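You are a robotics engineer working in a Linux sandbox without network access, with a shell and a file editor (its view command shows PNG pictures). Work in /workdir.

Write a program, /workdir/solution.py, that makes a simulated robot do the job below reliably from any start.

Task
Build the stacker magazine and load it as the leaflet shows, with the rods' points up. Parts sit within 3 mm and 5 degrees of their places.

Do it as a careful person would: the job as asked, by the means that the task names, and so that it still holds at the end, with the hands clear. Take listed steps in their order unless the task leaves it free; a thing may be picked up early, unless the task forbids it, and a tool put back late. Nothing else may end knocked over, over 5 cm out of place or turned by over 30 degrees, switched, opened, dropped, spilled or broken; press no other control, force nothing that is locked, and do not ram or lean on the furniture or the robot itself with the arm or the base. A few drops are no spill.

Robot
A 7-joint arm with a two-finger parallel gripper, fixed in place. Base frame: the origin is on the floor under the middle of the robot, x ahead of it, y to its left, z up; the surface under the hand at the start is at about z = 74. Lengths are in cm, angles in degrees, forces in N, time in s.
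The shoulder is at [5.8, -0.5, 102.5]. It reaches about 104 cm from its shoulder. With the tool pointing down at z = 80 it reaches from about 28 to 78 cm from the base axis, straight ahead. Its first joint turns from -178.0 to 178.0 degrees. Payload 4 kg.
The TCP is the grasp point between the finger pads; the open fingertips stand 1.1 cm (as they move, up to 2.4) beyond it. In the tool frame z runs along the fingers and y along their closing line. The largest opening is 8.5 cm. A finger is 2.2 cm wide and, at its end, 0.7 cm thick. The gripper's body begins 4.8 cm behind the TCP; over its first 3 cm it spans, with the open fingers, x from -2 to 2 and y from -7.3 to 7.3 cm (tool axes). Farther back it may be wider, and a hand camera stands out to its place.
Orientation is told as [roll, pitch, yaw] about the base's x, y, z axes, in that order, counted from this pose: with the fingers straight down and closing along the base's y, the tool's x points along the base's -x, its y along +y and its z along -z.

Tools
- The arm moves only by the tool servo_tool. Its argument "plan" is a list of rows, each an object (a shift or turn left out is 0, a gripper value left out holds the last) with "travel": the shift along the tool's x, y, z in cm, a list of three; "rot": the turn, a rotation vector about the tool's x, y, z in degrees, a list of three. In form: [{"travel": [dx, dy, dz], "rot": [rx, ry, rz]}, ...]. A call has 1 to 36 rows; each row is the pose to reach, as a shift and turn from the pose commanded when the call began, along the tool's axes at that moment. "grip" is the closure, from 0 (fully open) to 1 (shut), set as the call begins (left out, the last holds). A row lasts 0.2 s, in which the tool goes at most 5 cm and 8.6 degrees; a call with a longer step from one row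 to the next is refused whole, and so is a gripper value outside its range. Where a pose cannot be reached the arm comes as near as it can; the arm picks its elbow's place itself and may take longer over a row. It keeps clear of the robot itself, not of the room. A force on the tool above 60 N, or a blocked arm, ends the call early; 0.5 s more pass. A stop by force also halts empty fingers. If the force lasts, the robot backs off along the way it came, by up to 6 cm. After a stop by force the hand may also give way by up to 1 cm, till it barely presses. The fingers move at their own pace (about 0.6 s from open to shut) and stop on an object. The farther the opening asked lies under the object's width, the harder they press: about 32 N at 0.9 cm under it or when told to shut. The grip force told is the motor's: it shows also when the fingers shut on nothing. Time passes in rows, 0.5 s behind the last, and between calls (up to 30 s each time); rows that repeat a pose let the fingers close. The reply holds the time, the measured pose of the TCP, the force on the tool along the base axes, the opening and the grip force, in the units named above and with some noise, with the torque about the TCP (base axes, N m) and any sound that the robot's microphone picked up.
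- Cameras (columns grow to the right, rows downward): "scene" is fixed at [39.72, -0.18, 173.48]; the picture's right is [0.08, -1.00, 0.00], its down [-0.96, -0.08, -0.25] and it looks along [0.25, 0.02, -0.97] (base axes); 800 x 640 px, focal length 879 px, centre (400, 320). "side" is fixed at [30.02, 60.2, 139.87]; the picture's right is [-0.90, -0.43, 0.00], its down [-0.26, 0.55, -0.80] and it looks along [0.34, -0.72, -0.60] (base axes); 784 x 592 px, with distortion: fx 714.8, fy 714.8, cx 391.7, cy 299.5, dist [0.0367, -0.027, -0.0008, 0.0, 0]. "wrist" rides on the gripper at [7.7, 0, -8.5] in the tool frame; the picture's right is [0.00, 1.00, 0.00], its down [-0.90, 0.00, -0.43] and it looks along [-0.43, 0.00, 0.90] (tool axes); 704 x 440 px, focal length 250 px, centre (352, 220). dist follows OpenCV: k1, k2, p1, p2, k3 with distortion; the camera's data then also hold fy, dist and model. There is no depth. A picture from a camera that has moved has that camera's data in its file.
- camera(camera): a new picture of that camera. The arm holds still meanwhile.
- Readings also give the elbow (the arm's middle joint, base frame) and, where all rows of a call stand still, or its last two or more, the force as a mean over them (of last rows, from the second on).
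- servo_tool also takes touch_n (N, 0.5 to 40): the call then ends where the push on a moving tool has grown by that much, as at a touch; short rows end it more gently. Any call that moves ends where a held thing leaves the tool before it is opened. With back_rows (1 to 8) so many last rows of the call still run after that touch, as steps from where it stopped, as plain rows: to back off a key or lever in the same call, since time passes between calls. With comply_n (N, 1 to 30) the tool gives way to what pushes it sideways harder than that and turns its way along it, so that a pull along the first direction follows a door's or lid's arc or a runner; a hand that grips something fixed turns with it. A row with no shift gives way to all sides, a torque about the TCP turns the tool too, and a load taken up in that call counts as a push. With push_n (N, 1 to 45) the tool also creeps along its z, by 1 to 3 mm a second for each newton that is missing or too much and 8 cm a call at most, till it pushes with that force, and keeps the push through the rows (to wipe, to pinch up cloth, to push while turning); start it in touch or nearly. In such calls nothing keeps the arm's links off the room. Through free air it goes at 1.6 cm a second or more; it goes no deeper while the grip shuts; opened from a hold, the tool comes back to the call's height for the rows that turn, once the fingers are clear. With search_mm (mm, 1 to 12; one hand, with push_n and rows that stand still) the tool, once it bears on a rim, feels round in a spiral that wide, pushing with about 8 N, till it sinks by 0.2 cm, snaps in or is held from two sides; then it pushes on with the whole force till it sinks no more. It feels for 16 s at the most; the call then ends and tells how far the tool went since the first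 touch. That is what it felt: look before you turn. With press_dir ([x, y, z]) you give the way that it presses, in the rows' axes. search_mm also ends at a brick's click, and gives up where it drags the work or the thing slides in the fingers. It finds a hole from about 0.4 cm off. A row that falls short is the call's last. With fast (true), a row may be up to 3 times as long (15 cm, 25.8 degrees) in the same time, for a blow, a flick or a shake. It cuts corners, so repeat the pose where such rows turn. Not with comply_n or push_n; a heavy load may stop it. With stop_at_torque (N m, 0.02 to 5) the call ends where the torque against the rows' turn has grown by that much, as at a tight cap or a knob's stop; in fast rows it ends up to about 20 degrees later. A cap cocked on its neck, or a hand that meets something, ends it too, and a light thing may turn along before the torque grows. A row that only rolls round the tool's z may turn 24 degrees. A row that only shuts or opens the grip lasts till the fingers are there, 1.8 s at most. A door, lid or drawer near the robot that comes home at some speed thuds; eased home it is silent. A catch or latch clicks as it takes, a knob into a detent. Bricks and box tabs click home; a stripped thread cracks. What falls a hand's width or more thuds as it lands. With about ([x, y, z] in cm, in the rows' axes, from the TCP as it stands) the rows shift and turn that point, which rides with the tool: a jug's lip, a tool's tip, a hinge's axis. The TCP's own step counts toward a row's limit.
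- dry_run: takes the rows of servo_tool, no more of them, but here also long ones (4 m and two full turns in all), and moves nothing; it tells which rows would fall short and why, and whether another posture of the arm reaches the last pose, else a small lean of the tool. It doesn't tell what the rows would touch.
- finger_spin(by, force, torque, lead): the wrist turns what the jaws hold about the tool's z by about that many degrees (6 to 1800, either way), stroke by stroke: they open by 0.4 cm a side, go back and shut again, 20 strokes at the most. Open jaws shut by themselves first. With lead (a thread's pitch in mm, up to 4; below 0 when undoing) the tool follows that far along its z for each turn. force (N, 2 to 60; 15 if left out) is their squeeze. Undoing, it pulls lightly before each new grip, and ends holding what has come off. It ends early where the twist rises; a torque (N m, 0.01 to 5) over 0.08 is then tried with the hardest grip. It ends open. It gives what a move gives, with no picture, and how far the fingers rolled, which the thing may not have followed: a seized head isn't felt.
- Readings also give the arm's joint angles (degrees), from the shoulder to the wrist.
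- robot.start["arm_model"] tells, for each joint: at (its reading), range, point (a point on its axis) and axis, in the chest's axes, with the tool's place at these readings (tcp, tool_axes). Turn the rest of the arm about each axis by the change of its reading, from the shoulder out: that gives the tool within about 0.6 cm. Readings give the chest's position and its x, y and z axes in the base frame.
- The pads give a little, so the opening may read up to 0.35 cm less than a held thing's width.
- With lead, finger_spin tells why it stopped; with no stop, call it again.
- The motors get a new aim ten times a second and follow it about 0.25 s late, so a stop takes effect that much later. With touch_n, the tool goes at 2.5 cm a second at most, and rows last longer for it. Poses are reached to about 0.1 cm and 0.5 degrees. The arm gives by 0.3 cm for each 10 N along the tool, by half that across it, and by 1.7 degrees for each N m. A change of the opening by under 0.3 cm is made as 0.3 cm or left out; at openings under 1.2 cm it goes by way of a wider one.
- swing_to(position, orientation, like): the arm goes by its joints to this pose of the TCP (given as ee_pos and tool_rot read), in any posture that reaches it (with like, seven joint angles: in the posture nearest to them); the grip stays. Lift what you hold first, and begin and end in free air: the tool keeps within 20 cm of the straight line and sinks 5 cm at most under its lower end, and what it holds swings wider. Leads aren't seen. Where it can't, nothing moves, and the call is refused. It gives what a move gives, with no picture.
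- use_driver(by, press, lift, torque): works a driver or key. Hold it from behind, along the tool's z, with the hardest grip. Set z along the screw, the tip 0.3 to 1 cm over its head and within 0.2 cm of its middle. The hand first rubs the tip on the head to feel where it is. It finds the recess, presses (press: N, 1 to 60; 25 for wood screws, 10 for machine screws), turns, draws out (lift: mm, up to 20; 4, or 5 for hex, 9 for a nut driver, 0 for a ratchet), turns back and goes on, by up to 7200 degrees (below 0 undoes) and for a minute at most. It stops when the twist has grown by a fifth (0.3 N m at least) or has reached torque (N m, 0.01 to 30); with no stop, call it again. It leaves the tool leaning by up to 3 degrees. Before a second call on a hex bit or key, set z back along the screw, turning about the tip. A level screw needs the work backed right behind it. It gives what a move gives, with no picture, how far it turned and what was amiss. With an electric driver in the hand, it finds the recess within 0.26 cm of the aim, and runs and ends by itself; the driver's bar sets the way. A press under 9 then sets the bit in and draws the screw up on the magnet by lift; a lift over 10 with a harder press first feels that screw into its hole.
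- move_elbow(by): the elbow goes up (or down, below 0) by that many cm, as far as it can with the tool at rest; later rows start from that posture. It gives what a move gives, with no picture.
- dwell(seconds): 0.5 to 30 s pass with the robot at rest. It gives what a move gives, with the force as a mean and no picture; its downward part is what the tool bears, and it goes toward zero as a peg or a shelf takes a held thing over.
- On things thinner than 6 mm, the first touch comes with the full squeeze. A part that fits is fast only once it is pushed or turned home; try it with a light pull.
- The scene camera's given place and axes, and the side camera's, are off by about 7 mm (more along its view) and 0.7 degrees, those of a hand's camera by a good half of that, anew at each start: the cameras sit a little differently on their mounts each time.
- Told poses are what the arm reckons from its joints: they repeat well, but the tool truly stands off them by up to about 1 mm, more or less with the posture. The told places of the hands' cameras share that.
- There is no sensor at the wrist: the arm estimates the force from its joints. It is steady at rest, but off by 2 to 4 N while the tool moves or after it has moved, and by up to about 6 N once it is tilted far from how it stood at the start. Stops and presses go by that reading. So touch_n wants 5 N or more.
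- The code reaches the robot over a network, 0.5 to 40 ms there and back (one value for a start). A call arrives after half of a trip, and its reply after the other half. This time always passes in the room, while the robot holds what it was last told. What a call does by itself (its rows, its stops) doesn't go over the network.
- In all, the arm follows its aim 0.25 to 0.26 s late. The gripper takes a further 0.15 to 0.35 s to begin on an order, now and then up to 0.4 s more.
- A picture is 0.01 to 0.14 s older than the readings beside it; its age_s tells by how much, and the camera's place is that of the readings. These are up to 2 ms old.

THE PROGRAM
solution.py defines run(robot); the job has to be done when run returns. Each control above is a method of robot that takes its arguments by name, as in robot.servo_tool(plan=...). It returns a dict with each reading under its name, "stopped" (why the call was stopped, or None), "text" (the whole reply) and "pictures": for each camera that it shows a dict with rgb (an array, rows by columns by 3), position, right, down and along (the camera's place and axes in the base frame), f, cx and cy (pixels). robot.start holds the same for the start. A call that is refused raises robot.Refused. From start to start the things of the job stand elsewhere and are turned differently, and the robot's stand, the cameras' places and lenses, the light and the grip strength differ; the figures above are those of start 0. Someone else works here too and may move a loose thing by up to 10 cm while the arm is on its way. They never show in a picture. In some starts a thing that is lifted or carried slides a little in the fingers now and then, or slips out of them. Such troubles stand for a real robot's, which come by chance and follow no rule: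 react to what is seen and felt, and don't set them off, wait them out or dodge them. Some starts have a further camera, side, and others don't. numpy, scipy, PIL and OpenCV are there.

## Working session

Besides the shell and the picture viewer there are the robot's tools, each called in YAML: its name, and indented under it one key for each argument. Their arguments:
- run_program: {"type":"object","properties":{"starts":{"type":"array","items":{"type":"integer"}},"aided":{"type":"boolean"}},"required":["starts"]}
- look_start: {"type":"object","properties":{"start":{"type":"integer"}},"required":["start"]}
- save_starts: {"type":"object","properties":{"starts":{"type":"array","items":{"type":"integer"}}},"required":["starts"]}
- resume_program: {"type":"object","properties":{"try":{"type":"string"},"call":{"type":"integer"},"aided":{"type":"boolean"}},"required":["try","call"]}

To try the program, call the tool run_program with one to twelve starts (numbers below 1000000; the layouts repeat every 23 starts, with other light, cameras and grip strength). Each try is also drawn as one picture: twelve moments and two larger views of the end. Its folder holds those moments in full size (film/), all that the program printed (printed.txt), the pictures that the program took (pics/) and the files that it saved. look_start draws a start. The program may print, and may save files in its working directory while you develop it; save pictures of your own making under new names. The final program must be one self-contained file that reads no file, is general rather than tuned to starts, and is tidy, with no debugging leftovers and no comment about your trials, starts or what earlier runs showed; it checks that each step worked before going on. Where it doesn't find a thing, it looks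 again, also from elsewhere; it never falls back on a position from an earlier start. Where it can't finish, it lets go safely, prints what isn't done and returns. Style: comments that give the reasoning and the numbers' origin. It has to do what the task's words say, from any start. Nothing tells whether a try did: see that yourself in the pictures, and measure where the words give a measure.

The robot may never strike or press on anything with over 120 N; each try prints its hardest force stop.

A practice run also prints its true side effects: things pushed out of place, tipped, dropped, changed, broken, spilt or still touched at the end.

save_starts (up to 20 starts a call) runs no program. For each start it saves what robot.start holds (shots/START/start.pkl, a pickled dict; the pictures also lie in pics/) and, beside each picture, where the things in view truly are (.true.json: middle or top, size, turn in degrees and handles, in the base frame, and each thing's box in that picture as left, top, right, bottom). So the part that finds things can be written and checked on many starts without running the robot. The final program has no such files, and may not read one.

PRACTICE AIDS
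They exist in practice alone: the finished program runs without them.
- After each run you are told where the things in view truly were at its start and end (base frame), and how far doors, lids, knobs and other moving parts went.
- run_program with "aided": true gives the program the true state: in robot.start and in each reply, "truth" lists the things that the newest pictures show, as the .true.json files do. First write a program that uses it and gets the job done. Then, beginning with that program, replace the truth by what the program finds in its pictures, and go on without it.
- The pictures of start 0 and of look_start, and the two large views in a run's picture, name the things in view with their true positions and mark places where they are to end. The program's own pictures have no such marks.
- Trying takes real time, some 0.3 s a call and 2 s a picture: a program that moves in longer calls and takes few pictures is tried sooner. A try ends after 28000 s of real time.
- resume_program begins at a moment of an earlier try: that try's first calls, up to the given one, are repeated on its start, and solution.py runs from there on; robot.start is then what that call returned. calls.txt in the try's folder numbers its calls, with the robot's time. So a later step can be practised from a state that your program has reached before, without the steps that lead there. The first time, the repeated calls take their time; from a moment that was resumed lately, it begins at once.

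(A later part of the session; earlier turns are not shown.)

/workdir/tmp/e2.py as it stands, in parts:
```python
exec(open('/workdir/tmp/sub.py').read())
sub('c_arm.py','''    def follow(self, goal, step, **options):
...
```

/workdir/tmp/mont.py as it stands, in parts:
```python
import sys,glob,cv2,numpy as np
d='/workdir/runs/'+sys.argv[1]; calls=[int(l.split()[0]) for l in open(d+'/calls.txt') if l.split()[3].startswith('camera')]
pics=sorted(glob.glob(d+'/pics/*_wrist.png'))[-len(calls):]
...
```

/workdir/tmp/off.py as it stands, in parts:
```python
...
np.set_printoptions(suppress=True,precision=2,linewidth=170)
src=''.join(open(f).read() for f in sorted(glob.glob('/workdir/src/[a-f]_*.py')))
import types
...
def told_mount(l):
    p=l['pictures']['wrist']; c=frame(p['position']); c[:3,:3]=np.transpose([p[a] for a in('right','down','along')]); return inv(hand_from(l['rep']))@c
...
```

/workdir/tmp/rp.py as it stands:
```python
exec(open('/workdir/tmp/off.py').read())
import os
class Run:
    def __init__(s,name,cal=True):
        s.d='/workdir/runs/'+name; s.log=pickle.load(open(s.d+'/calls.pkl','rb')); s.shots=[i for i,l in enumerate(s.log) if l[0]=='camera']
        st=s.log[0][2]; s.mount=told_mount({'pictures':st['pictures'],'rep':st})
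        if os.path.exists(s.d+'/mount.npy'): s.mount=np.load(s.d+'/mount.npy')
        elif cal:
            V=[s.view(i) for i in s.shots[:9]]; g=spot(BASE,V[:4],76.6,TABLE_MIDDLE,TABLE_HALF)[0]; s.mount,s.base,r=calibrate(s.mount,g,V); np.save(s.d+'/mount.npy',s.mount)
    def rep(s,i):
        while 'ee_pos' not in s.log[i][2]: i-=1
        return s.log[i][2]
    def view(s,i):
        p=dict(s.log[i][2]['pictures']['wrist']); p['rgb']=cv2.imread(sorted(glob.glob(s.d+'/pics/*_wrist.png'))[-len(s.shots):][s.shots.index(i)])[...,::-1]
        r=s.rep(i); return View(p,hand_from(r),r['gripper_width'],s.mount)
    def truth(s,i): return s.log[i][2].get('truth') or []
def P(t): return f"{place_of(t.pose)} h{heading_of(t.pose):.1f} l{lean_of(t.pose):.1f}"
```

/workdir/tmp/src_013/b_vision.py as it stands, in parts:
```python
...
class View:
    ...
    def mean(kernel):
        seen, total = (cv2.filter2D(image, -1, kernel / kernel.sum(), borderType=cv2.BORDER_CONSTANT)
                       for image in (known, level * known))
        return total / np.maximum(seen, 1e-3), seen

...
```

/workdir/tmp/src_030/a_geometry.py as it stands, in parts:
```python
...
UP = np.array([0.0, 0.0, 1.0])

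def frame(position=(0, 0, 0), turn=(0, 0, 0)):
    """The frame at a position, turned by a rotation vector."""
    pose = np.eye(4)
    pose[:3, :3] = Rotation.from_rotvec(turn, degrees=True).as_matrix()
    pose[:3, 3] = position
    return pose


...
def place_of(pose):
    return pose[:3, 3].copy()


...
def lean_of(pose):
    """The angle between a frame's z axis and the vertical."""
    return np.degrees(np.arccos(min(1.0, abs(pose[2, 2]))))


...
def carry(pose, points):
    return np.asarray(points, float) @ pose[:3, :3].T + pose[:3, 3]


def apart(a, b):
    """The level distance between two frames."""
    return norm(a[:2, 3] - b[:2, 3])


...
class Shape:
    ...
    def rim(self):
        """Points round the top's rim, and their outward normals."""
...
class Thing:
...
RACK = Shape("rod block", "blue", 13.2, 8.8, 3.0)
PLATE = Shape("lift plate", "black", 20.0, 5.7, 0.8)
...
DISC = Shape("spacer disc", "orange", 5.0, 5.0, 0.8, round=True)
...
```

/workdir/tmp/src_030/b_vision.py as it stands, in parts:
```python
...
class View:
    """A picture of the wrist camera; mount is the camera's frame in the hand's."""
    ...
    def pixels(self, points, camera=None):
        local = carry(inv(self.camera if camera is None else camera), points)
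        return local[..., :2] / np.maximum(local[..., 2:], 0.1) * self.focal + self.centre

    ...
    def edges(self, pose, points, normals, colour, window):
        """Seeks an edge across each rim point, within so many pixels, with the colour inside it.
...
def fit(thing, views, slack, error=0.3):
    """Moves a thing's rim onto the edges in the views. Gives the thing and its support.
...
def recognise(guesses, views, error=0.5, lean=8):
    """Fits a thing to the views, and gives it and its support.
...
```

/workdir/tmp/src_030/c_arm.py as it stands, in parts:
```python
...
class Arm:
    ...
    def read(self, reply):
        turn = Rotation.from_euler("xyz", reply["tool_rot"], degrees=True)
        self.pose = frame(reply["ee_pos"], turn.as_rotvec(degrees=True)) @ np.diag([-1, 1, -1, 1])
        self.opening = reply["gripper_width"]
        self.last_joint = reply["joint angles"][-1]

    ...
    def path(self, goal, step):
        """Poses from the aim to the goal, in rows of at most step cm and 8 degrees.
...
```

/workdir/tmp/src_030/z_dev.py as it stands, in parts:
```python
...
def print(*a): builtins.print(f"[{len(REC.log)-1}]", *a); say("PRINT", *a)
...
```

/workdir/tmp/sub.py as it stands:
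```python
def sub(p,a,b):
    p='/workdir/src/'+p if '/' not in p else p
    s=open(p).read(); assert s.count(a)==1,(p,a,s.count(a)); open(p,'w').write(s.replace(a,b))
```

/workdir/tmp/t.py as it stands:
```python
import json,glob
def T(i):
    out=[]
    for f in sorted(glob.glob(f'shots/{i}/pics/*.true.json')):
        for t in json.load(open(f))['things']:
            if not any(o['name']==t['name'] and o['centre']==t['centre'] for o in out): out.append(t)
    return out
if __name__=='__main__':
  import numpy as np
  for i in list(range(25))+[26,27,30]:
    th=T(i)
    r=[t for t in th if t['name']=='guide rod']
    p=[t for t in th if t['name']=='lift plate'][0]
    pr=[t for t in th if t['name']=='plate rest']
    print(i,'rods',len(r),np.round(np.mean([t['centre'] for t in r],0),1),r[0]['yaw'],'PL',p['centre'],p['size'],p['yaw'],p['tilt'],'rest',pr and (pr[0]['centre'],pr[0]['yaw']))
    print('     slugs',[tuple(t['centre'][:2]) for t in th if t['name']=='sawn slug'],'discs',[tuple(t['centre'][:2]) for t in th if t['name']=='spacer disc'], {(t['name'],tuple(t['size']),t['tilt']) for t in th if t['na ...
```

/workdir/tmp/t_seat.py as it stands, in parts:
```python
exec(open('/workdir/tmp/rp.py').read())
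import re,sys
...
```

View /workdir/tmp/m.png

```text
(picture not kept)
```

```bash
cd /workdir; cat src/b_vision.py; grep -n "refresh rod block" runs/033_start1031/log.txt
```

```text
# --------------------------------------------------------------------------------------------
# Seeing
# --------------------------------------------------------------------------------------------

RIDGE = 0.3         # a lying rod gleams: its core is at least this much brighter than its flanks
GLEAM_DEPTH = 0.45  # and seems to lie this far under its top


def ramp(value, zero, one):
    return np.clip((value - zero) / (one - zero), 0, 1)


def colour_maps(rgb, clear):
    """How well each pixel fits each colour, from 0 to 1.

    Colours are log ratios to the table's green, which takes out exposure and colour cast. Against
    it, grey is 0.14 less green; warmth (red over blue) is -0.9 for the rod block, -0.1 for the
    plate, 0.04 for steel, 0.23 for the floor, 0.6 for wood and 1.3 for the discs; and the plate
    is 0.9 darker, but only 0.3 where it has a sheen.
    """
    red, green, blue = np.log(cv2.GaussianBlur(rgb, (0, 0), 0.9) + 4).transpose(2, 0, 1)
    light, grey, warm = green, (red + blue) / 2 - green, red - blue
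    plain = clear & (abs(warm) < 0.3) & (light > 3.9)
    table = plain & (grey < np.percentile(grey[plain], 8) + 0.05)
    light, grey, warm = (v - np.median(v[table]) for v in (light, grey, warm))
    detail = np.log(rgb[..., 1] + 4) - green       # what the blur took out
    tint = np.maximum(abs(warm) - 0.25, 0)
    not_green = ramp(grey, 0.05, 0.10)
    neutral = ramp(warm, -0.35, -0.22) * ramp(warm, 0.21, 0.13)
    return {"table": ramp(abs(grey), 0.09, 0.05) * ramp(abs(warm), 0.2, 0.12),
            "steel": not_green * neutral * ramp(light, -0.8, -0.55),
            "black": not_green * neutral * ramp(light, 0.0, -0.6),
            "paper": not_green * ramp(light, -0.7, -0.4),
            "gleam": np.maximum(light + detail + 3 * np.minimum(grey, 0.14) - 2 * tint, -0.2),
            "blue": ramp(warm, -0.35, -0.55),
            "wood": ramp(warm, 0.33, 0.43) * ramp(warm, 0.95, 0.8) * ramp(grey, -0.06, 0.0),
            "orange": ramp(warm, 0.7, 0.95) * ramp(grey, 0.0, -0.08)}


class View:
    """A picture of the wrist camera; mount is the camera's frame in the hand's."""

    def __init__(self, picture, hand, opening, mount):
        self.rgb = np.asarray(picture["rgb"], np.float32)
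        self.focal = picture["f"]
        self.centre = np.array([picture["cx"], picture["cy"]]) - 0.5
        self.hand, self.camera = hand, hand @ mount
        self.clear = np.ones(self.rgb.shape[:2], np.float32)     # 0 where the table is hidden
        for block in hand_blocks(opening):
            self.hide(carry(hand, corners([block])))
        self.colours = colour_maps(self.rgb, self.clear > 0)
        self.smooth = cv2.GaussianBlur(self.rgb, (0, 0), 0.6)

    def hide(self, points):
        outline = cv2.convexHull(np.round(self.pixels(points)).astype(np.int32))
        cv2.fillConvexPoly(self.clear, outline, 0)
        cv2.polylines(self.clear, [outline], True, 0, 4)

    def pixels(self, points, camera=None):
        local = carry(inv(self.camera if camera is None else camera), points)
        return local[..., :2] / np.maximum(local[..., 2:], 0.1) * self.focal + self.centre

    @staticmethod
    def sample(image, pixels, order=1):
        return map_coordinates(image, [pixels[..., 1], pixels[..., 0]], order=order)

    def rim(self, thing):
        """The rim's points, their normals and their numbers.

        A matt side that faces the camera shows its upper or its lower edge, as the light falls,
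        so there each point is listed twice.
        """
        points, normals = thing.shape.rim()
        eye = carry(inv(thing.pose), place_of(self.camera))
        facing = np.flatnonzero((((eye - points) * normals).sum(axis=1) > 0) & (not thing.shape.shiny))
        numbers = np.r_[np.arange(len(points)), facing]
        return np.r_[points, points[facing] - thing.shape.height * UP], normals[numbers], numbers

    def edges(self, pose, points, normals, colour, window):
        """Seeks an edge across each rim point, within so many pixels, with the colour inside it.

        Gives the edge's pixels, the directions across it, which points are in view, and which of
        those have an edge.
        """
        middle = self.pixels(carry(pose, points))
        along = self.pixels(carry(pose, points + 0.01 * np.cross(UP, normals))) - middle
        across = along[:, ::-1] * (1, -1) / (norm(along, axis=1)[:, None] + 1e-9)
        outward = self.pixels(carry(pose, points + 0.01 * normals)) - middle
        across *= np.sign((outward * across).sum(axis=1))[:, None]
        steps = np.arange(-window - 0.5, window + 0.51, 0.25)
        line = middle[:, None] + steps[None, :, None] * across[:, None]
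        profile = np.stack([self.sample(self.smooth[..., c], line) for c in range(3)], axis=-1)
        rise = norm(profile[:, 4:] - profile[:, :-4], axis=-1)      # over one pixel
        line = line[:, 2:-2]
        inside = self.sample(self.colours[colour], line - 2.5 * across[:, None])
        outside = self.sample(self.colours[colour], line + 2.5 * across[:, None])
        weight = (0.15 + inside) * (1.5 - outside)
        peak = np.zeros_like(rise, bool)
        peak[:, 1:-1] = (rise[:, 1:-1] >= rise[:, :-2]) & (rise[:, 1:-1] > rise[:, 2:])
        rows, best = np.arange(len(points)), np.argmax(peak * rise * weight, axis=1)
        # The edge's middle is the centre of the rise within a pixel of its peak.
        share = np.maximum(rise - 0.6 * rise[rows, best][:, None], 0) + 1e-9
        share *= abs(np.arange(rise.shape[1]) - best[:, None]) <= 4
        found = (line * share[..., None]).sum(axis=1) / share.sum(axis=1)[:, None]
        visible = np.minimum(self.sample(self.clear, middle - 2 * across),
                             self.sample(self.clear, middle + 2 * across)) > 0.99
        good = visible & peak[rows, best] & (rise[rows, best] > 6) & (inside[rows, best] > 0.2)
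        return found, across, visible, good

    def across_rod(self, pose, along, aside):
        """The gleam on lines across a lying rod, and which of the lines are in view."""
        axis = carry(pose, np.outer(along, (1, 0, 0)) - GLEAM_DEPTH * UP)
        side = np.cross(pose[:3, 0], axis[0] - place_of(self.camera))
        pixels = self.pixels(axis[:, None] + np.outer(aside, side / norm(side)))
        return self.sample(self.colours["gleam"], pixels), self.sample(self.clear, pixels).min(axis=1) > 0.99


def fit(thing, views, slack, error=0.3):
    """Moves a thing's rim onto the edges in the views. Gives the thing and its support.

    slack is how far it is expected to be off along and about its own axes (0 holds that one), and
    error how far off the rim may be at first. The support is the share of the rim in view that
    lies on an edge, taken for the worse of the thing's two directions: long sides alone don't
    tell where a block ends.
    """
    slack = np.array(slack, float)
    free = slack > 0

    def posed(values):
        change = np.zeros(6)
        change[free] = values
        return thing.pose @ frame(change[:3], change[3:])

    def misses(values):
        pose = posed(values)
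        return np.concatenate([((view.pixels(carry(pose, points)) - found) * across).sum(axis=1)
                               for view, points, found, across in matches])

    facings = thing.shape.rim()[1][:, :2] ** 2
    values = np.zeros(free.sum())
    for share in (1.0, 0.6, 0.3, 0.0, 0.0):
        now, matches, matched, in_view = Thing(thing.shape, posed(values)), [], [], 0
        for index, view in enumerate(views):
            scale = view.focal / norm(place_of(now.pose) - place_of(view.camera))
            points, normals, numbers = view.rim(now)
            found, across, visible, good = view.edges(now.pose, points, normals, thing.shape.colour,
                                                      np.ceil(2 + share * error * scale))
            matches.append((view, points[good], found[good], across[good]))
            matched += list(index * len(facings) + numbers[good])
            in_view += facings[np.unique(numbers[visible])].sum(axis=0)
        if len(matched) < 10:
            return thing, 0.0
        values = least_squares(lambda v: np.r_[misses(v), 0.3 * v / slack[free]], values,
                               loss="soft_l1" if share else "cauchy", f_scale=0.5, max_nfev=20).x
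    hits = facings[np.unique(np.array(matched)[abs(misses(values)) < 0.9]) % len(facings)].sum(axis=0)
    return Thing(thing.shape, posed(values)), min(hits / np.maximum(in_view, 0.3 * facings.sum(axis=0)))


def fit_gleam(rod, views, slack):
    """Moves a lying rod onto its gleam, as it has no sharp edges. Gives the rod and its support.

    The support is the share of its length that is brighter than both flanks, less the share of
    the stretches beyond its ends that is so too.
    """
    slack = np.multiply(slack, (1, 1, 1, 0, 1, 1))      # it has no roll to speak of
    free = slack > 0
    along = np.arange(-5.7, 5.8, 0.2)
    inside = abs(along) < rod.shape.length / 2

    def posed(values):
        change = np.zeros(6)
        change[free] = values * slack[free]
        return rod.pose @ frame(change[:3], change[3:])

    def support(pose, full):
        ridges, weights = [], []
        for view in views:
            gleam, visible = view.across_rod(pose, along, (-0.7, -0.5, -0.25, 0.0, 0.25, 0.5, 0.7))
            flank = np.maximum(gleam[:, :2].min(axis=1), gleam[:, 5:].min(axis=1))
            ridges.append(ramp(gleam[:, 2:5].mean(axis=1) - flank, 0, full))
            weights.append(visible / norm(place_of(pose) - place_of(view.camera)) ** 2)
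        ridge = np.average(ridges, axis=0, weights=np.add(weights, 1e-9)) * np.any(weights, axis=0)
        return ridge[inside].mean() - 0.5 * ridge[~inside].mean()

    # With a higher ceiling the score peaks on the core, instead of being level all over the rod.
    simplex = 0.4 * np.eye(free.sum() + 1, free.sum())
    values = minimize(lambda v: 0.005 * v @ v - support(posed(v), 4 * RIDGE), simplex[-1], method="Nelder-Mead",
                      options={"initial_simplex": simplex, "xatol": 0.03, "fatol": 0.003}).x
    return Thing(rod.shape, posed(values)), support(posed(values), RIDGE)


def bluntness(rod, view):
    """By how much a lying rod's shoulders show more at its +x end than at the other, seen from above.

    Over its last 5 mm the point is under 9 mm wide, and the foot 12 mm. On the bare table this
    gives 0.1 to 0.3 if the foot lies towards +x, and as much below 0 if the point does.
    """
    def fullness(end):
        along = end * np.arange(2.0, 5.0, 0.05)
        gleam, visible = view.across_rod(rod.pose, along, np.arange(-0.8, 0.81, 0.05))
        width = ramp(gleam, 0.15, 0.45).sum(axis=1)
        width /= max(np.median(width[:20]), 1e-3)
        last = np.flatnonzero(np.r_[True, width[1:] > 0.25])[-1]
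        return width[max(0, last - 14):last - 3].mean() if visible.all() and last > 30 else np.nan

    return np.nan_to_num(fullness(1) - fullness(-1))


def point_support(rod, views):
    """Grows with the share of the views in which a standing rod's point is brighter than all round it.

    Against the bright base it isn't, so one view in two has to be enough.
    """
    shares = []
    for view in views:
        core, ring = (view.pixels(carry(rod.pose, radius * ROD.rim()[1])) for radius in (0.15, 0.6))
        if view.sample(view.clear, ring).min() > 0.99:
            gleam = view.colours["gleam"]
            shares.append(ramp(view.sample(gleam, core).mean() - view.sample(gleam, ring).max(), 0, RIDGE))
    return np.sqrt(sum(shares) / max(len(shares), 1))


def recognise(guesses, views, error=0.5, lean=8):
    """Fits a thing to the views, and gives it and its support.

    Height and lean show only faintly in the size and shape of a rim. So they are taken from the
    first guess, unless a later one, or leaving them free, fits clearly better.
    """
    shape = guesses[0].shape
    if shape is STANDING_ROD:
        return guesses[0], point_support(guesses[0], views)
    turn = 0 if shape.round else 3
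    tries = [(guess, (1, 1, 0, 0, 0, turn)) for guess in guesses]
    if shape not in (BASE, RACK):
        tries.append((guesses[-1], (1, 1, 0.7, lean, lean, turn)))
    best, most = guesses[0], 0.0
    for guess, slack in tries:
        if most < 0.87:
            found, support = fit_gleam(guess, views, slack) if shape is FALLEN_ROD else fit(guess, views, slack, error)
            if support > most + 0.13:
                best, most = found, support
    return best, most


def plan_view(views, colour, z, centre, half, step):
    """The colour's map on the level z, averaged over the views: the map, where it is known, and its grid."""
    x, y = (c + np.arange(-h, h + step / 2, step) for c, h in zip(centre, np.broadcast_to(half, 2)))
    grid = np.stack([*np.meshgrid(x, y), np.full((len(y), len(x)), z)], axis=-1)
    total, weight = np.zeros((2, len(y), len(x)), np.float32)
    for view in views:
        pixels = view.pixels(grid)
        nearness = view.sample(view.clear, pixels) / norm(grid - place_of(view.camera), axis=-1) ** 2
        total += nearness * view.sample(view.colours[colour], pixels)
        weight += nearness
    return total / np.maximum(weight, 1e-9), (weight > 1e-9).astype(np.float32), grid


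def footprint(shape, heading, step, margin=0.0, shift=(0.0, 0.0)):
    """The shape's plan, grown by a margin, as a filter. shift counts along and across it."""
    size = int((np.hypot(shape.length, shape.width) / 2 + 1.5 * max(margin, 2.0) + norm(shift)) / step)
    cells = np.arange(-size, size + 1) * step
    x, y = np.meshgrid(cells, cells)
    cos, sin = np.cos(np.radians(heading)), np.sin(np.radians(heading))
    outside = shape.outside(x * cos + y * sin - shift[0], y * cos - x * sin - shift[1])
    return ramp(outside - margin, step / 2, -step / 2).astype(np.float32)


def mean_over(kernel, image):
    return cv2.filter2D(image, -1, kernel / kernel.sum(), borderType=cv2.BORDER_CONSTANT)


def patch_score(shape, heading, step, level, known):
    """High where the shape's colour fills its outline and not the band round it."""
    inner = footprint(shape, heading, step)
    band = footprint(shape, heading, step, min(1.2, shape.width / 3)) - inner
    inside, around = (mean_over(kernel, level * known) / np.maximum(mean_over(kernel, known), 1e-3)
                      for kernel in (inner, band))
    return (inside - around) * ramp(mean_over(inner, known), 0.3, 0.7)


def ridge_score(shape, heading, step, level, known):
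    """High where a line is brighter than both its flanks for the shape's length, and no farther."""
    def strip(image, length, width, *shift):
        return mean_over(footprint(replace(shape, length=length, width=width), heading, step, shift=shift), image)

    level = np.where(known > 0, level, 3)
    flank = np.maximum(*(np.minimum(strip(level, 1.2, 0.15, 0, side * 0.5), strip(level, 1.2, 0.15, 0, side * 0.7))
                         for side in (-1, 1)))
    ridge = known * ramp(strip(level, 1.2, 0.5, 0, 0) - flank, 0, RIDGE)
    beyond = np.maximum(strip(ridge, 1.5, 0.2, -5.7, 0), strip(ridge, 1.5, 0.2, 5.7, 0))
    return strip(ridge, shape.length - 1, 0.2, 0, 0) - 0.5 * beyond


def point_score(shape, heading, step, level, known):
    """High where a dot of the shape's size is brighter than all round it."""
    ring = footprint(shape, heading, step, 0.35) - footprint(shape, heading, step, 0.25)
    around = cv2.dilate(np.where(known > 0, level, 3), np.uint8(ring > 0.5))
    return (mean_over(footprint(shape, heading, step), level) - around) / (1.5 * RIDGE)


def spot(shape, views, z, centre, half, least=0.45):
    """Rough places of a shape whose top is at the height z, best first."""
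    scoring, step, depth = {FALLEN_ROD: (ridge_score, 0.15, GLEAM_DEPTH), STANDING_ROD: (point_score, 0.1, 0.0)}.get(
        shape, (patch_score, min(0.4, shape.width / 14), 0.0))
    level, known, grid = plan_view(views, shape.colour, z - depth, centre[:2],
                                   np.add(half, shape.length / 2 + 1.2), step)
    headings = [0] if shape.round else range(-180, 0, 4)
    scores = [scoring(shape, heading, step, level, known) for heading in headings]
    score, heading = np.max(scores, axis=0), np.take(headings, np.argmax(scores, axis=0))
    score[(abs(grid[..., :2] - centre[:2]) > np.add(half, step)).any(axis=-1)] = 0
    things = []
    while score.max() > least and len(things) < 8:
        cell = np.unravel_index(score.argmax(), score.shape)
        things.append(Thing(shape, at_height(frame(grid[cell], heading[cell] * UP), z)))
        score[norm(grid - grid[cell], axis=-1) < 0.45 * (shape.length + shape.width)] = 0
    return things


def calibrate(mount, base, views, z_slack=0.15):
    """Refines the camera's mount and the base's pose together, from the base's rim and holes.

    Gives both, and the base's support. The views take the new mount.
    """
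    points, normals = BASE.rim()
    circle = np.array([(np.cos(a), np.sin(a), 0) for a in np.arange(0, 6.28, np.pi / 6)])
    holes = np.concatenate([(x, y, -BASE_HOLE_CHAMFER) + BASE_HOLE_RADIUS * circle for x, y in BASE_HOLES])
    points, normals = np.r_[points, holes], np.r_[normals, -np.tile(circle, (6, 1))]
    on_rim = np.arange(len(points)) < len(points) - len(holes)
    # The mount is good to 4 mm and 0.4 degrees. The last unknown is by how much blur makes a
    # bright face look larger, in pixels.
    slack = np.array([0.4, 0.4, 0.4, 0.5, 0.5, 0.5, 2, 2, z_slack, 5, 0.3])

    def unpack(v):
        v = v * slack
        return mount @ frame(v[:3], v[3:6]), base.pose @ frame(v[6:9], v[9] * UP)

    def misses(v):
        camera, pose = unpack(v)
        return np.concatenate([
            ((view.pixels(carry(pose, points[good]), view.hand @ camera) - found[good]) * across[good])
            .sum(axis=1) + v[10] * slack[10] for view, found, across, good in matches])

    values = np.zeros(len(slack))
    for window in (16, 10, 6, 3, 2, 2):
        camera, pose = unpack(values)
        matches = []
        for view in views:
            view.camera = view.hand @ camera
            found, across, _, good = view.edges(pose, points, normals, "steel", window)
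            matches.append((view, found, across, good & (on_rim | (window <= 3))))
        values = least_squares(lambda v: np.r_[misses(v), 0.5 * v], values, loss="soft_l1", f_scale=0.4).x
    camera, pose = unpack(values)
    for view in views:
        view.camera = view.hand @ camera
    return camera, Thing(BASE, pose), fit(Thing(BASE, pose), views, (1, 1, 0, 0, 0, 1), 0.1)[1]

7:[ 27   47] refresh rod block@[54.   36.46 76.99]h-95l0.0 -> True sup 0.75 
15:[ 47   84] refresh rod block@[53.99 36.47 76.99]h-95l0.0 -> True sup 0.85 
23:[ 67  122] refresh rod block@[53.99 36.43 76.99]h-95l0.0 -> True sup 0.88 
31:[ 87  161] refresh rod block@[53.99 36.45 76.99]h-95l0.0 -> True sup 0.89 
39:[107  198] refresh rod block@[53.97 36.48 76.99]h-95l0.0 -> True sup 0.98 
47:[127  236] refresh rod block@[54.   36.48 76.99]h-95l0.0 -> True sup 1.00 
```

```bash
cd /workdir; cat > tmp/t_rack.py <<'E'
exec(open('/workdir/tmp/rp.py').read())
R=Run('033_start1031'); st=R.log[0][2]; told=told_mount({'pictures':st['pictures'],'rep':st})
d='/workdir/runs/030_start1031'; calls=[int(l.split()[0]) for l in open(d+'/calls.txt') if l.split()[3].startswith('camera')]
pics=sorted(glob.glob(d+'/pics/*_wrist.png'))[-len(calls):]
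def V(c,w):
    f=pics[calls.index(c)]; p=json.load(open(f[:-4]+'.json')); p['rgb']=cv2.imread(f)[...,::-1]
    cam=frame(p['position']); cam[:3,:3]=np.transpose([p[a] for a in('right','down','along')])
    return View(p,cam@inv(told),w,R.mount)
ims=[]
for c in (108,128,144,160):
    v=V(c,2.6); t=Thing(RACK,frame((54,36.47,76.99),-95*UP))
    f,s=recognise([t],[v]); print(c,P(f),s)
    pts,nrm,num=v.rim(f); found,across,vis,good=v.edges(f.pose,pts,nrm,'blue',2)
    miss=abs(((v.pixels(carry(f.pose,pts))-found)*across).sum(1))
    im=cv2.resize(v.rgb[...,::-1].astype('u1'),None,fx=3,fy=3,interpolation=cv2.INTER_CUBIC)
    for u,a,g,m in zip(v.pixels(carry(f.pose,pts)),vis,good,miss):
        if a: cv2.circle(im,tuple(np.round((u+.5)*3-.5).astype(int)),2,(0,255,0) if g and m<.9 else (0,255,255) if g else (0,0,255),-1)
    ims.append(im[300:1000,700:1400])
cv2.imwrite('/workdir/tmp/m.png',np.vstack([np.hstack(ims[:2]),np.hstack(ims[2:])]))
E
python tmp/t_rack.py
```

```text
108 [54.01 36.21 76.99] h-95.5 l0.0 0.9791666666666666
128 [54.   36.47 76.99] h-95.0 l0.0 0.0
144 [53.98 36.24 76.99] h-95.3 l0.0 0.1875
160 [54.   36.47 76.99] h-95.0 l0.0 0.0
```

View /workdir/tmp/m.png

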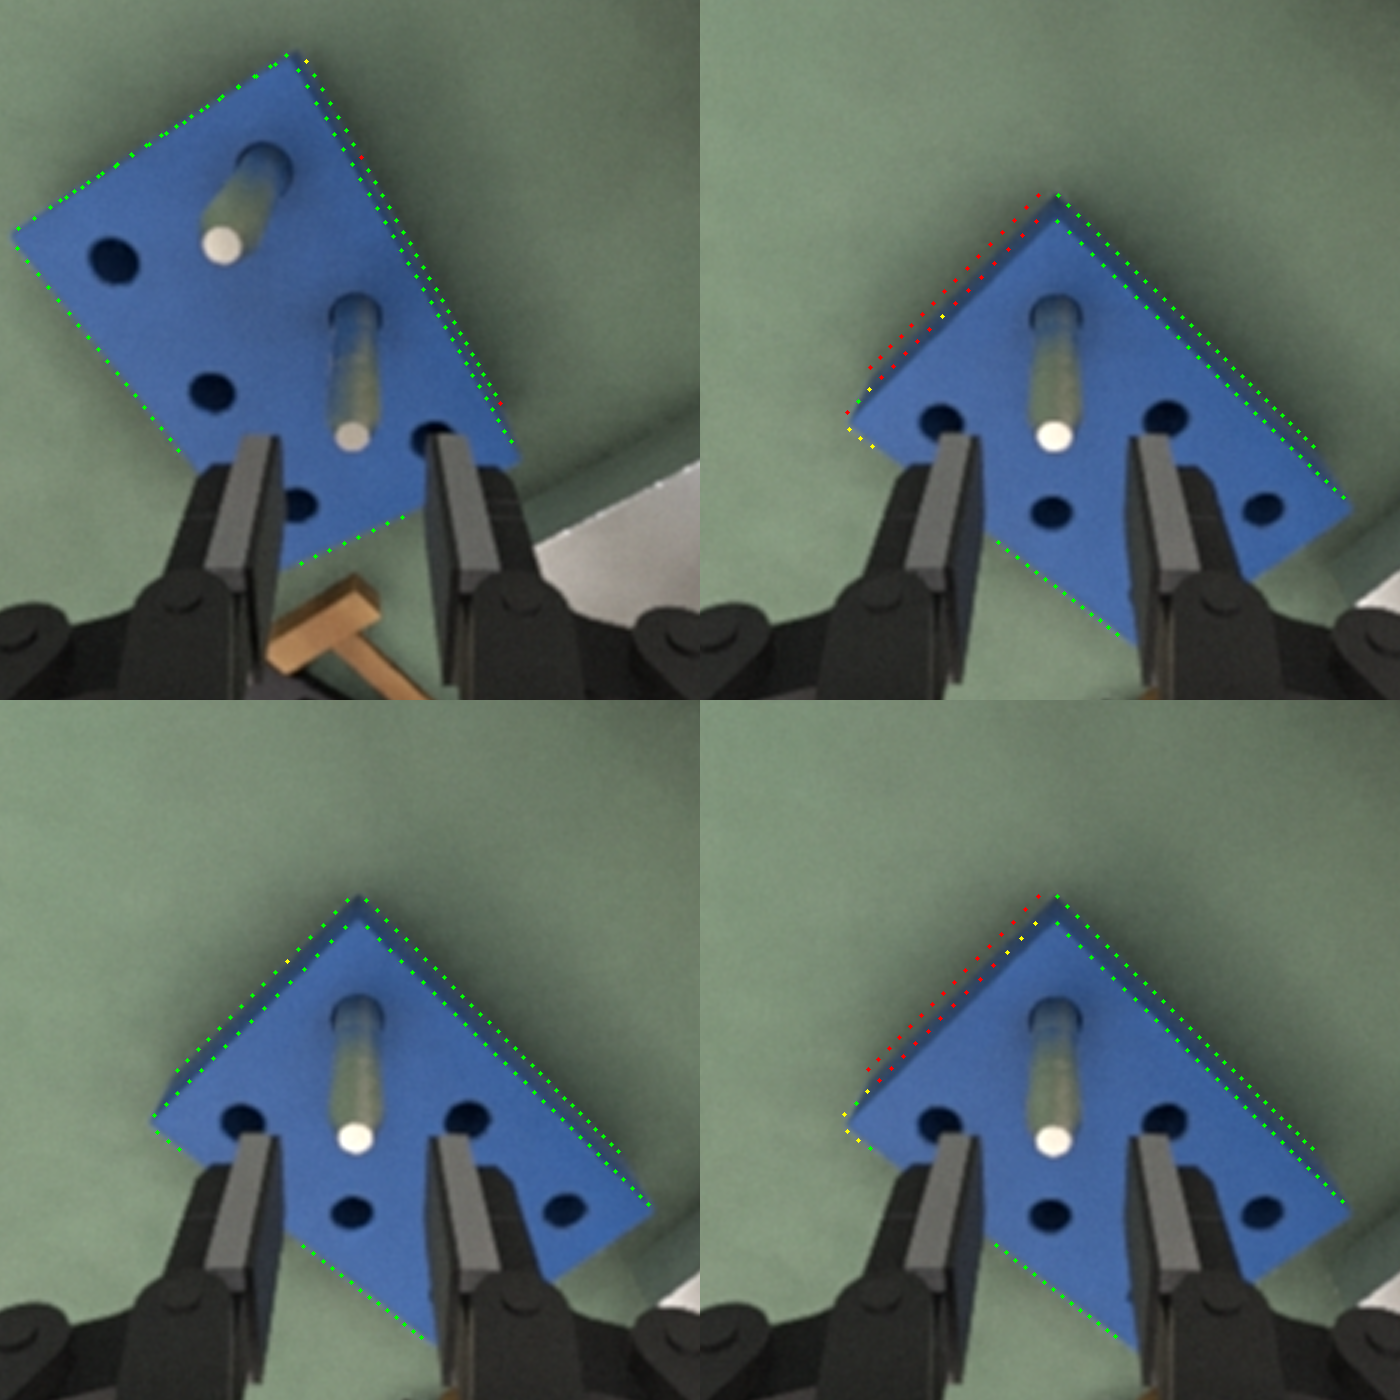

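```bash
cd /workdir; cat > tmp/t_ref.py <<'E'
exec(open('/workdir/tmp/rp.py').read())
import re,sys,collections
rng=np.random.default_rng(0); res=collections.defaultdict(list)
SH={s.name:s for s in (RACK,PLATE,DISC)}
for d in sorted(sum([glob.glob('/workdir/runs/'+p+'*') for p in sys.argv[1:]],[])):
    if not os.path.exists(d+'/mount.npy'): continue
    R=Run(os.path.basename(d))
    for line in open(d+'/log.txt'):
        q=re.match(r'\[\s*(\d+)\s+\d+\] refresh (.*?)@\[(.*?)\]h(-?\d+)l([\d.]+) -> True sup ([\d.]+)',line)
        if not q or q.group(2) not in SH or float(q.group(5))>0: continue
        i=int(q.group(1))
        if R.log[i][0]!='camera': continue
        pose=frame([float(x) for x in q.group(3).split()],float(q.group(4))*UP); v=R.view(i); sh=SH[q.group(2)]
        for k in range(3):
            g=pose@frame((*rng.uniform(-.3,.3,2),0),(0,0,rng.uniform(-1,1)))
            f,s=recognise([Thing(sh,g)],[v]); res[sh.name].append((s,apart(f.pose,pose),abs(f.pose[2,3]-pose[2,3]),os.path.basename(d),i))
for n,r in res.items():
    a=np.array([x[:3] for x in r]); ok=a[:,0]>.6
    print(n,len(a),'unseen',(~ok).sum(),'<.87',(a[:,0]<.87).sum(),'mean sup %.3f'%a[:,0].mean(),'off>.1',(ok&(a[:,1]>.1)).sum(),'off>.2',(ok&(a[:,1]>.2)).sum(),'z>.2',(ok&(a[:,2]>.2)).sum(),[(x[3],x[4],round(x[1],2)) for x in r if x[0]>.6 and x[1]>.2][:6])
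E
time python tmp/t_ref.py 020 021 024 029 033
cp -r src tmp/src_031
python - <<'E'
exec(open('/workdir/tmp/sub.py').read())
sub('b_vision.py','''        """The rim's points, their normals and their numbers.
''','''        """The rim's points, their normals, their numbers, and which of them lie above a side that shows.
''')
sub('b_vision.py','''        facing = np.flatnonzero((((eye - points) * normals).sum(axis=1) > 0) & (not thing.shape.shiny))
        numbers = np.r_[np.arange(len(points)), facing]
        return np.r_[points, points[facing] - thing.shape.height * UP], normals[numbers], numbers

    def edges(self, pose, points, normals, colour, window):
        """Seeks an edge across each rim point, within so many pixels, with the colour inside it.

''','''        facing = (((eye - points) * normals).sum(axis=1) > 0) & (not thing.shape.shiny)
        numbers = np.r_[np.arange(len(points)), np.flatnonzero(facing)]
        return (np.r_[points, points[facing] - thing.shape.height * UP], normals[numbers], numbers,
                np.pad(facing, (0, facing.sum())))

    def edges(self, pose, points, normals, colour, window, above_side=False):
        """Seeks an edge across each rim point, within so many pixels, with the colour inside it.

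        Outside it the colour should end, unless the thing's own side is there.
''')
sub('b_vision.py','''        weight = (0.15 + inside) * (1.5 - outside)
''','''        weight = (0.15 + inside) * np.where(np.reshape(above_side, (-1, 1)), 0.5 + outside, 1.5 - outside)
''')
sub('b_vision.py','''            points, normals, numbers = view.rim(now)
            found, across, visible, good = view.edges(now.pose, points, normals, thing.shape.colour,
                                                      np.ceil(2 + share * error * scale))
''','''            points, normals, numbers, above_side = view.rim(now)
            found, across, visible, good = view.edges(now.pose, points, normals, thing.shape.colour,
                                                      np.ceil(2 + share * error * scale), above_side)
''')
E
python tmp/t_ref.py 020 021 024 029 033; sed -i 's/pts,nrm,num=v.rim(f)/pts,nrm,num,ab=v.rim(f)/' tmp/t_rack.py; python tmp/t_rack.py
```

```text
rod block 495 unseen 7 <.87 228 mean sup 0.867 off>.1 0 off>.2 0 z>.2 0 []
lift plate 177 unseen 0 <.87 12 mean sup 0.977 off>.1 0 off>.2 0 z>.2 0 []
spacer disc 624 unseen 0 <.87 7 mean sup 0.980 off>.1 4 off>.2 0 z>.2 1 []
rod block 495 unseen 0 <.87 215 mean sup 0.883 off>.1 0 off>.2 0 z>.2 0 []
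lift plate 177 unseen 0 <.87 12 mean sup 0.977 off>.1 0 off>.2 0 z>.2 0 []
spacer disc 624 unseen 0 <.87 7 mean sup 0.980 off>.1 9 off>.2 0 z>.2 6 []
108 [54.01 36.21 76.99] h-95.5 l0.0 0.9791666666666666
128 [53.98 36.2  76.99] h-95.3 l0.0 1.0
144 [53.98 36.19 76.99] h-95.4 l0.0 1.0
160 [53.98 36.19 76.99] h-95.3 l0.0 1.0
real	0m34.972s
user	0m34.404s
sys	0m0.315s
```

```bash
cd /workdir; cat > tmp/t_disc.py <<'E'
exec(open('/workdir/tmp/rp.py').read())
import re,sys,collections
rng=np.random.default_rng(0); res=[]
for d in sorted(sum([glob.glob('/workdir/runs/'+p+'*') for p in sys.argv[1:]],[])):
    if not os.path.exists(d+'/mount.npy'): continue
    R=Run(os.path.basename(d))
    for line in open(d+'/log.txt'):
        q=re.match(r'\[\s*(\d+)\s+\d+\] refresh (spacer disc)@\[(.*?)\]h(-?\d+)l([\d.]+) -> True sup ([\d.]+) TRUE \[(.*?)\]',line)
        if not q or float(q.group(5))>0: continue
        i=int(q.group(1))
        if R.log[i][0]!='camera': continue
        pose=frame([float(x) for x in q.group(3).split()]); v=R.view(i); T=np.array(eval(q.group(7)))+.4*UP
        for k in range(3):
            g=pose@frame((*rng.uniform(-.3,.3,2),0))
            f,s=recognise([Thing(DISC,g)],[v]); f0,s0=fit(Thing(DISC,g),[v],(1,1,0,0,0,0),0.5)
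            res.append((s,norm((place_of(f.pose)-T)[:2]),f.pose[2,3]-T[2],s0))
            if abs(res[-1][2])>.2 or res[-1][1]>.22: print(os.path.basename(d),i,np.array(res[-1]),lean_of(f.pose))
a=np.array(res); print(len(a),'rms xy %.3f'%np.sqrt((a[:,1]**2).mean()),'max',a[:,1].max(),'flat support min',np.sort(a[:,3])[:8])
E
python tmp/t_disc.py 020 021 024 029; mkdir -p /tmp/old; sed 's#/workdir/src/#/workdir/tmp/src_031/#' tmp/off.py > /tmp/old/off.py; sed 's#/workdir/tmp/off.py#/tmp/old/off.py#' tmp/rp.py > /tmp/old/rp.py; sed 's#/workdir/tmp/rp.py#/tmp/old/rp.py#' tmp/t_disc.py > /tmp/old/t.py; echo OLD; python /tmp/old/t.py 020 021 024 029
```

```text
024_start0 383 [ 0.97  0.2  -0.34  0.82] 2.005111382350678
024_start0 383 [ 0.97  0.2  -0.34  0.82] 2.0061920607451875
024_start0 383 [ 0.97  0.2  -0.34  0.82] 2.00778753449966
024_start0 383 [ 0.97  0.2  -0.34  0.82] 2.0072737768700057
024_start0 383 [ 0.97  0.2  -0.34  0.82] 2.007402268293895
024_start0 383 [ 0.97  0.2  -0.34  0.82] 2.0106269923420603
564 rms xy 0.072 max 0.19935714816471076 flat support min [0.82 0.82 0.82 0.82 0.82 0.82 0.88 0.88]
OLD
564 rms xy 0.070 max 0.14271551439397845 flat support min [0.85 0.85 0.85 0.85 0.85 0.85 0.9  0.9 ]
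```

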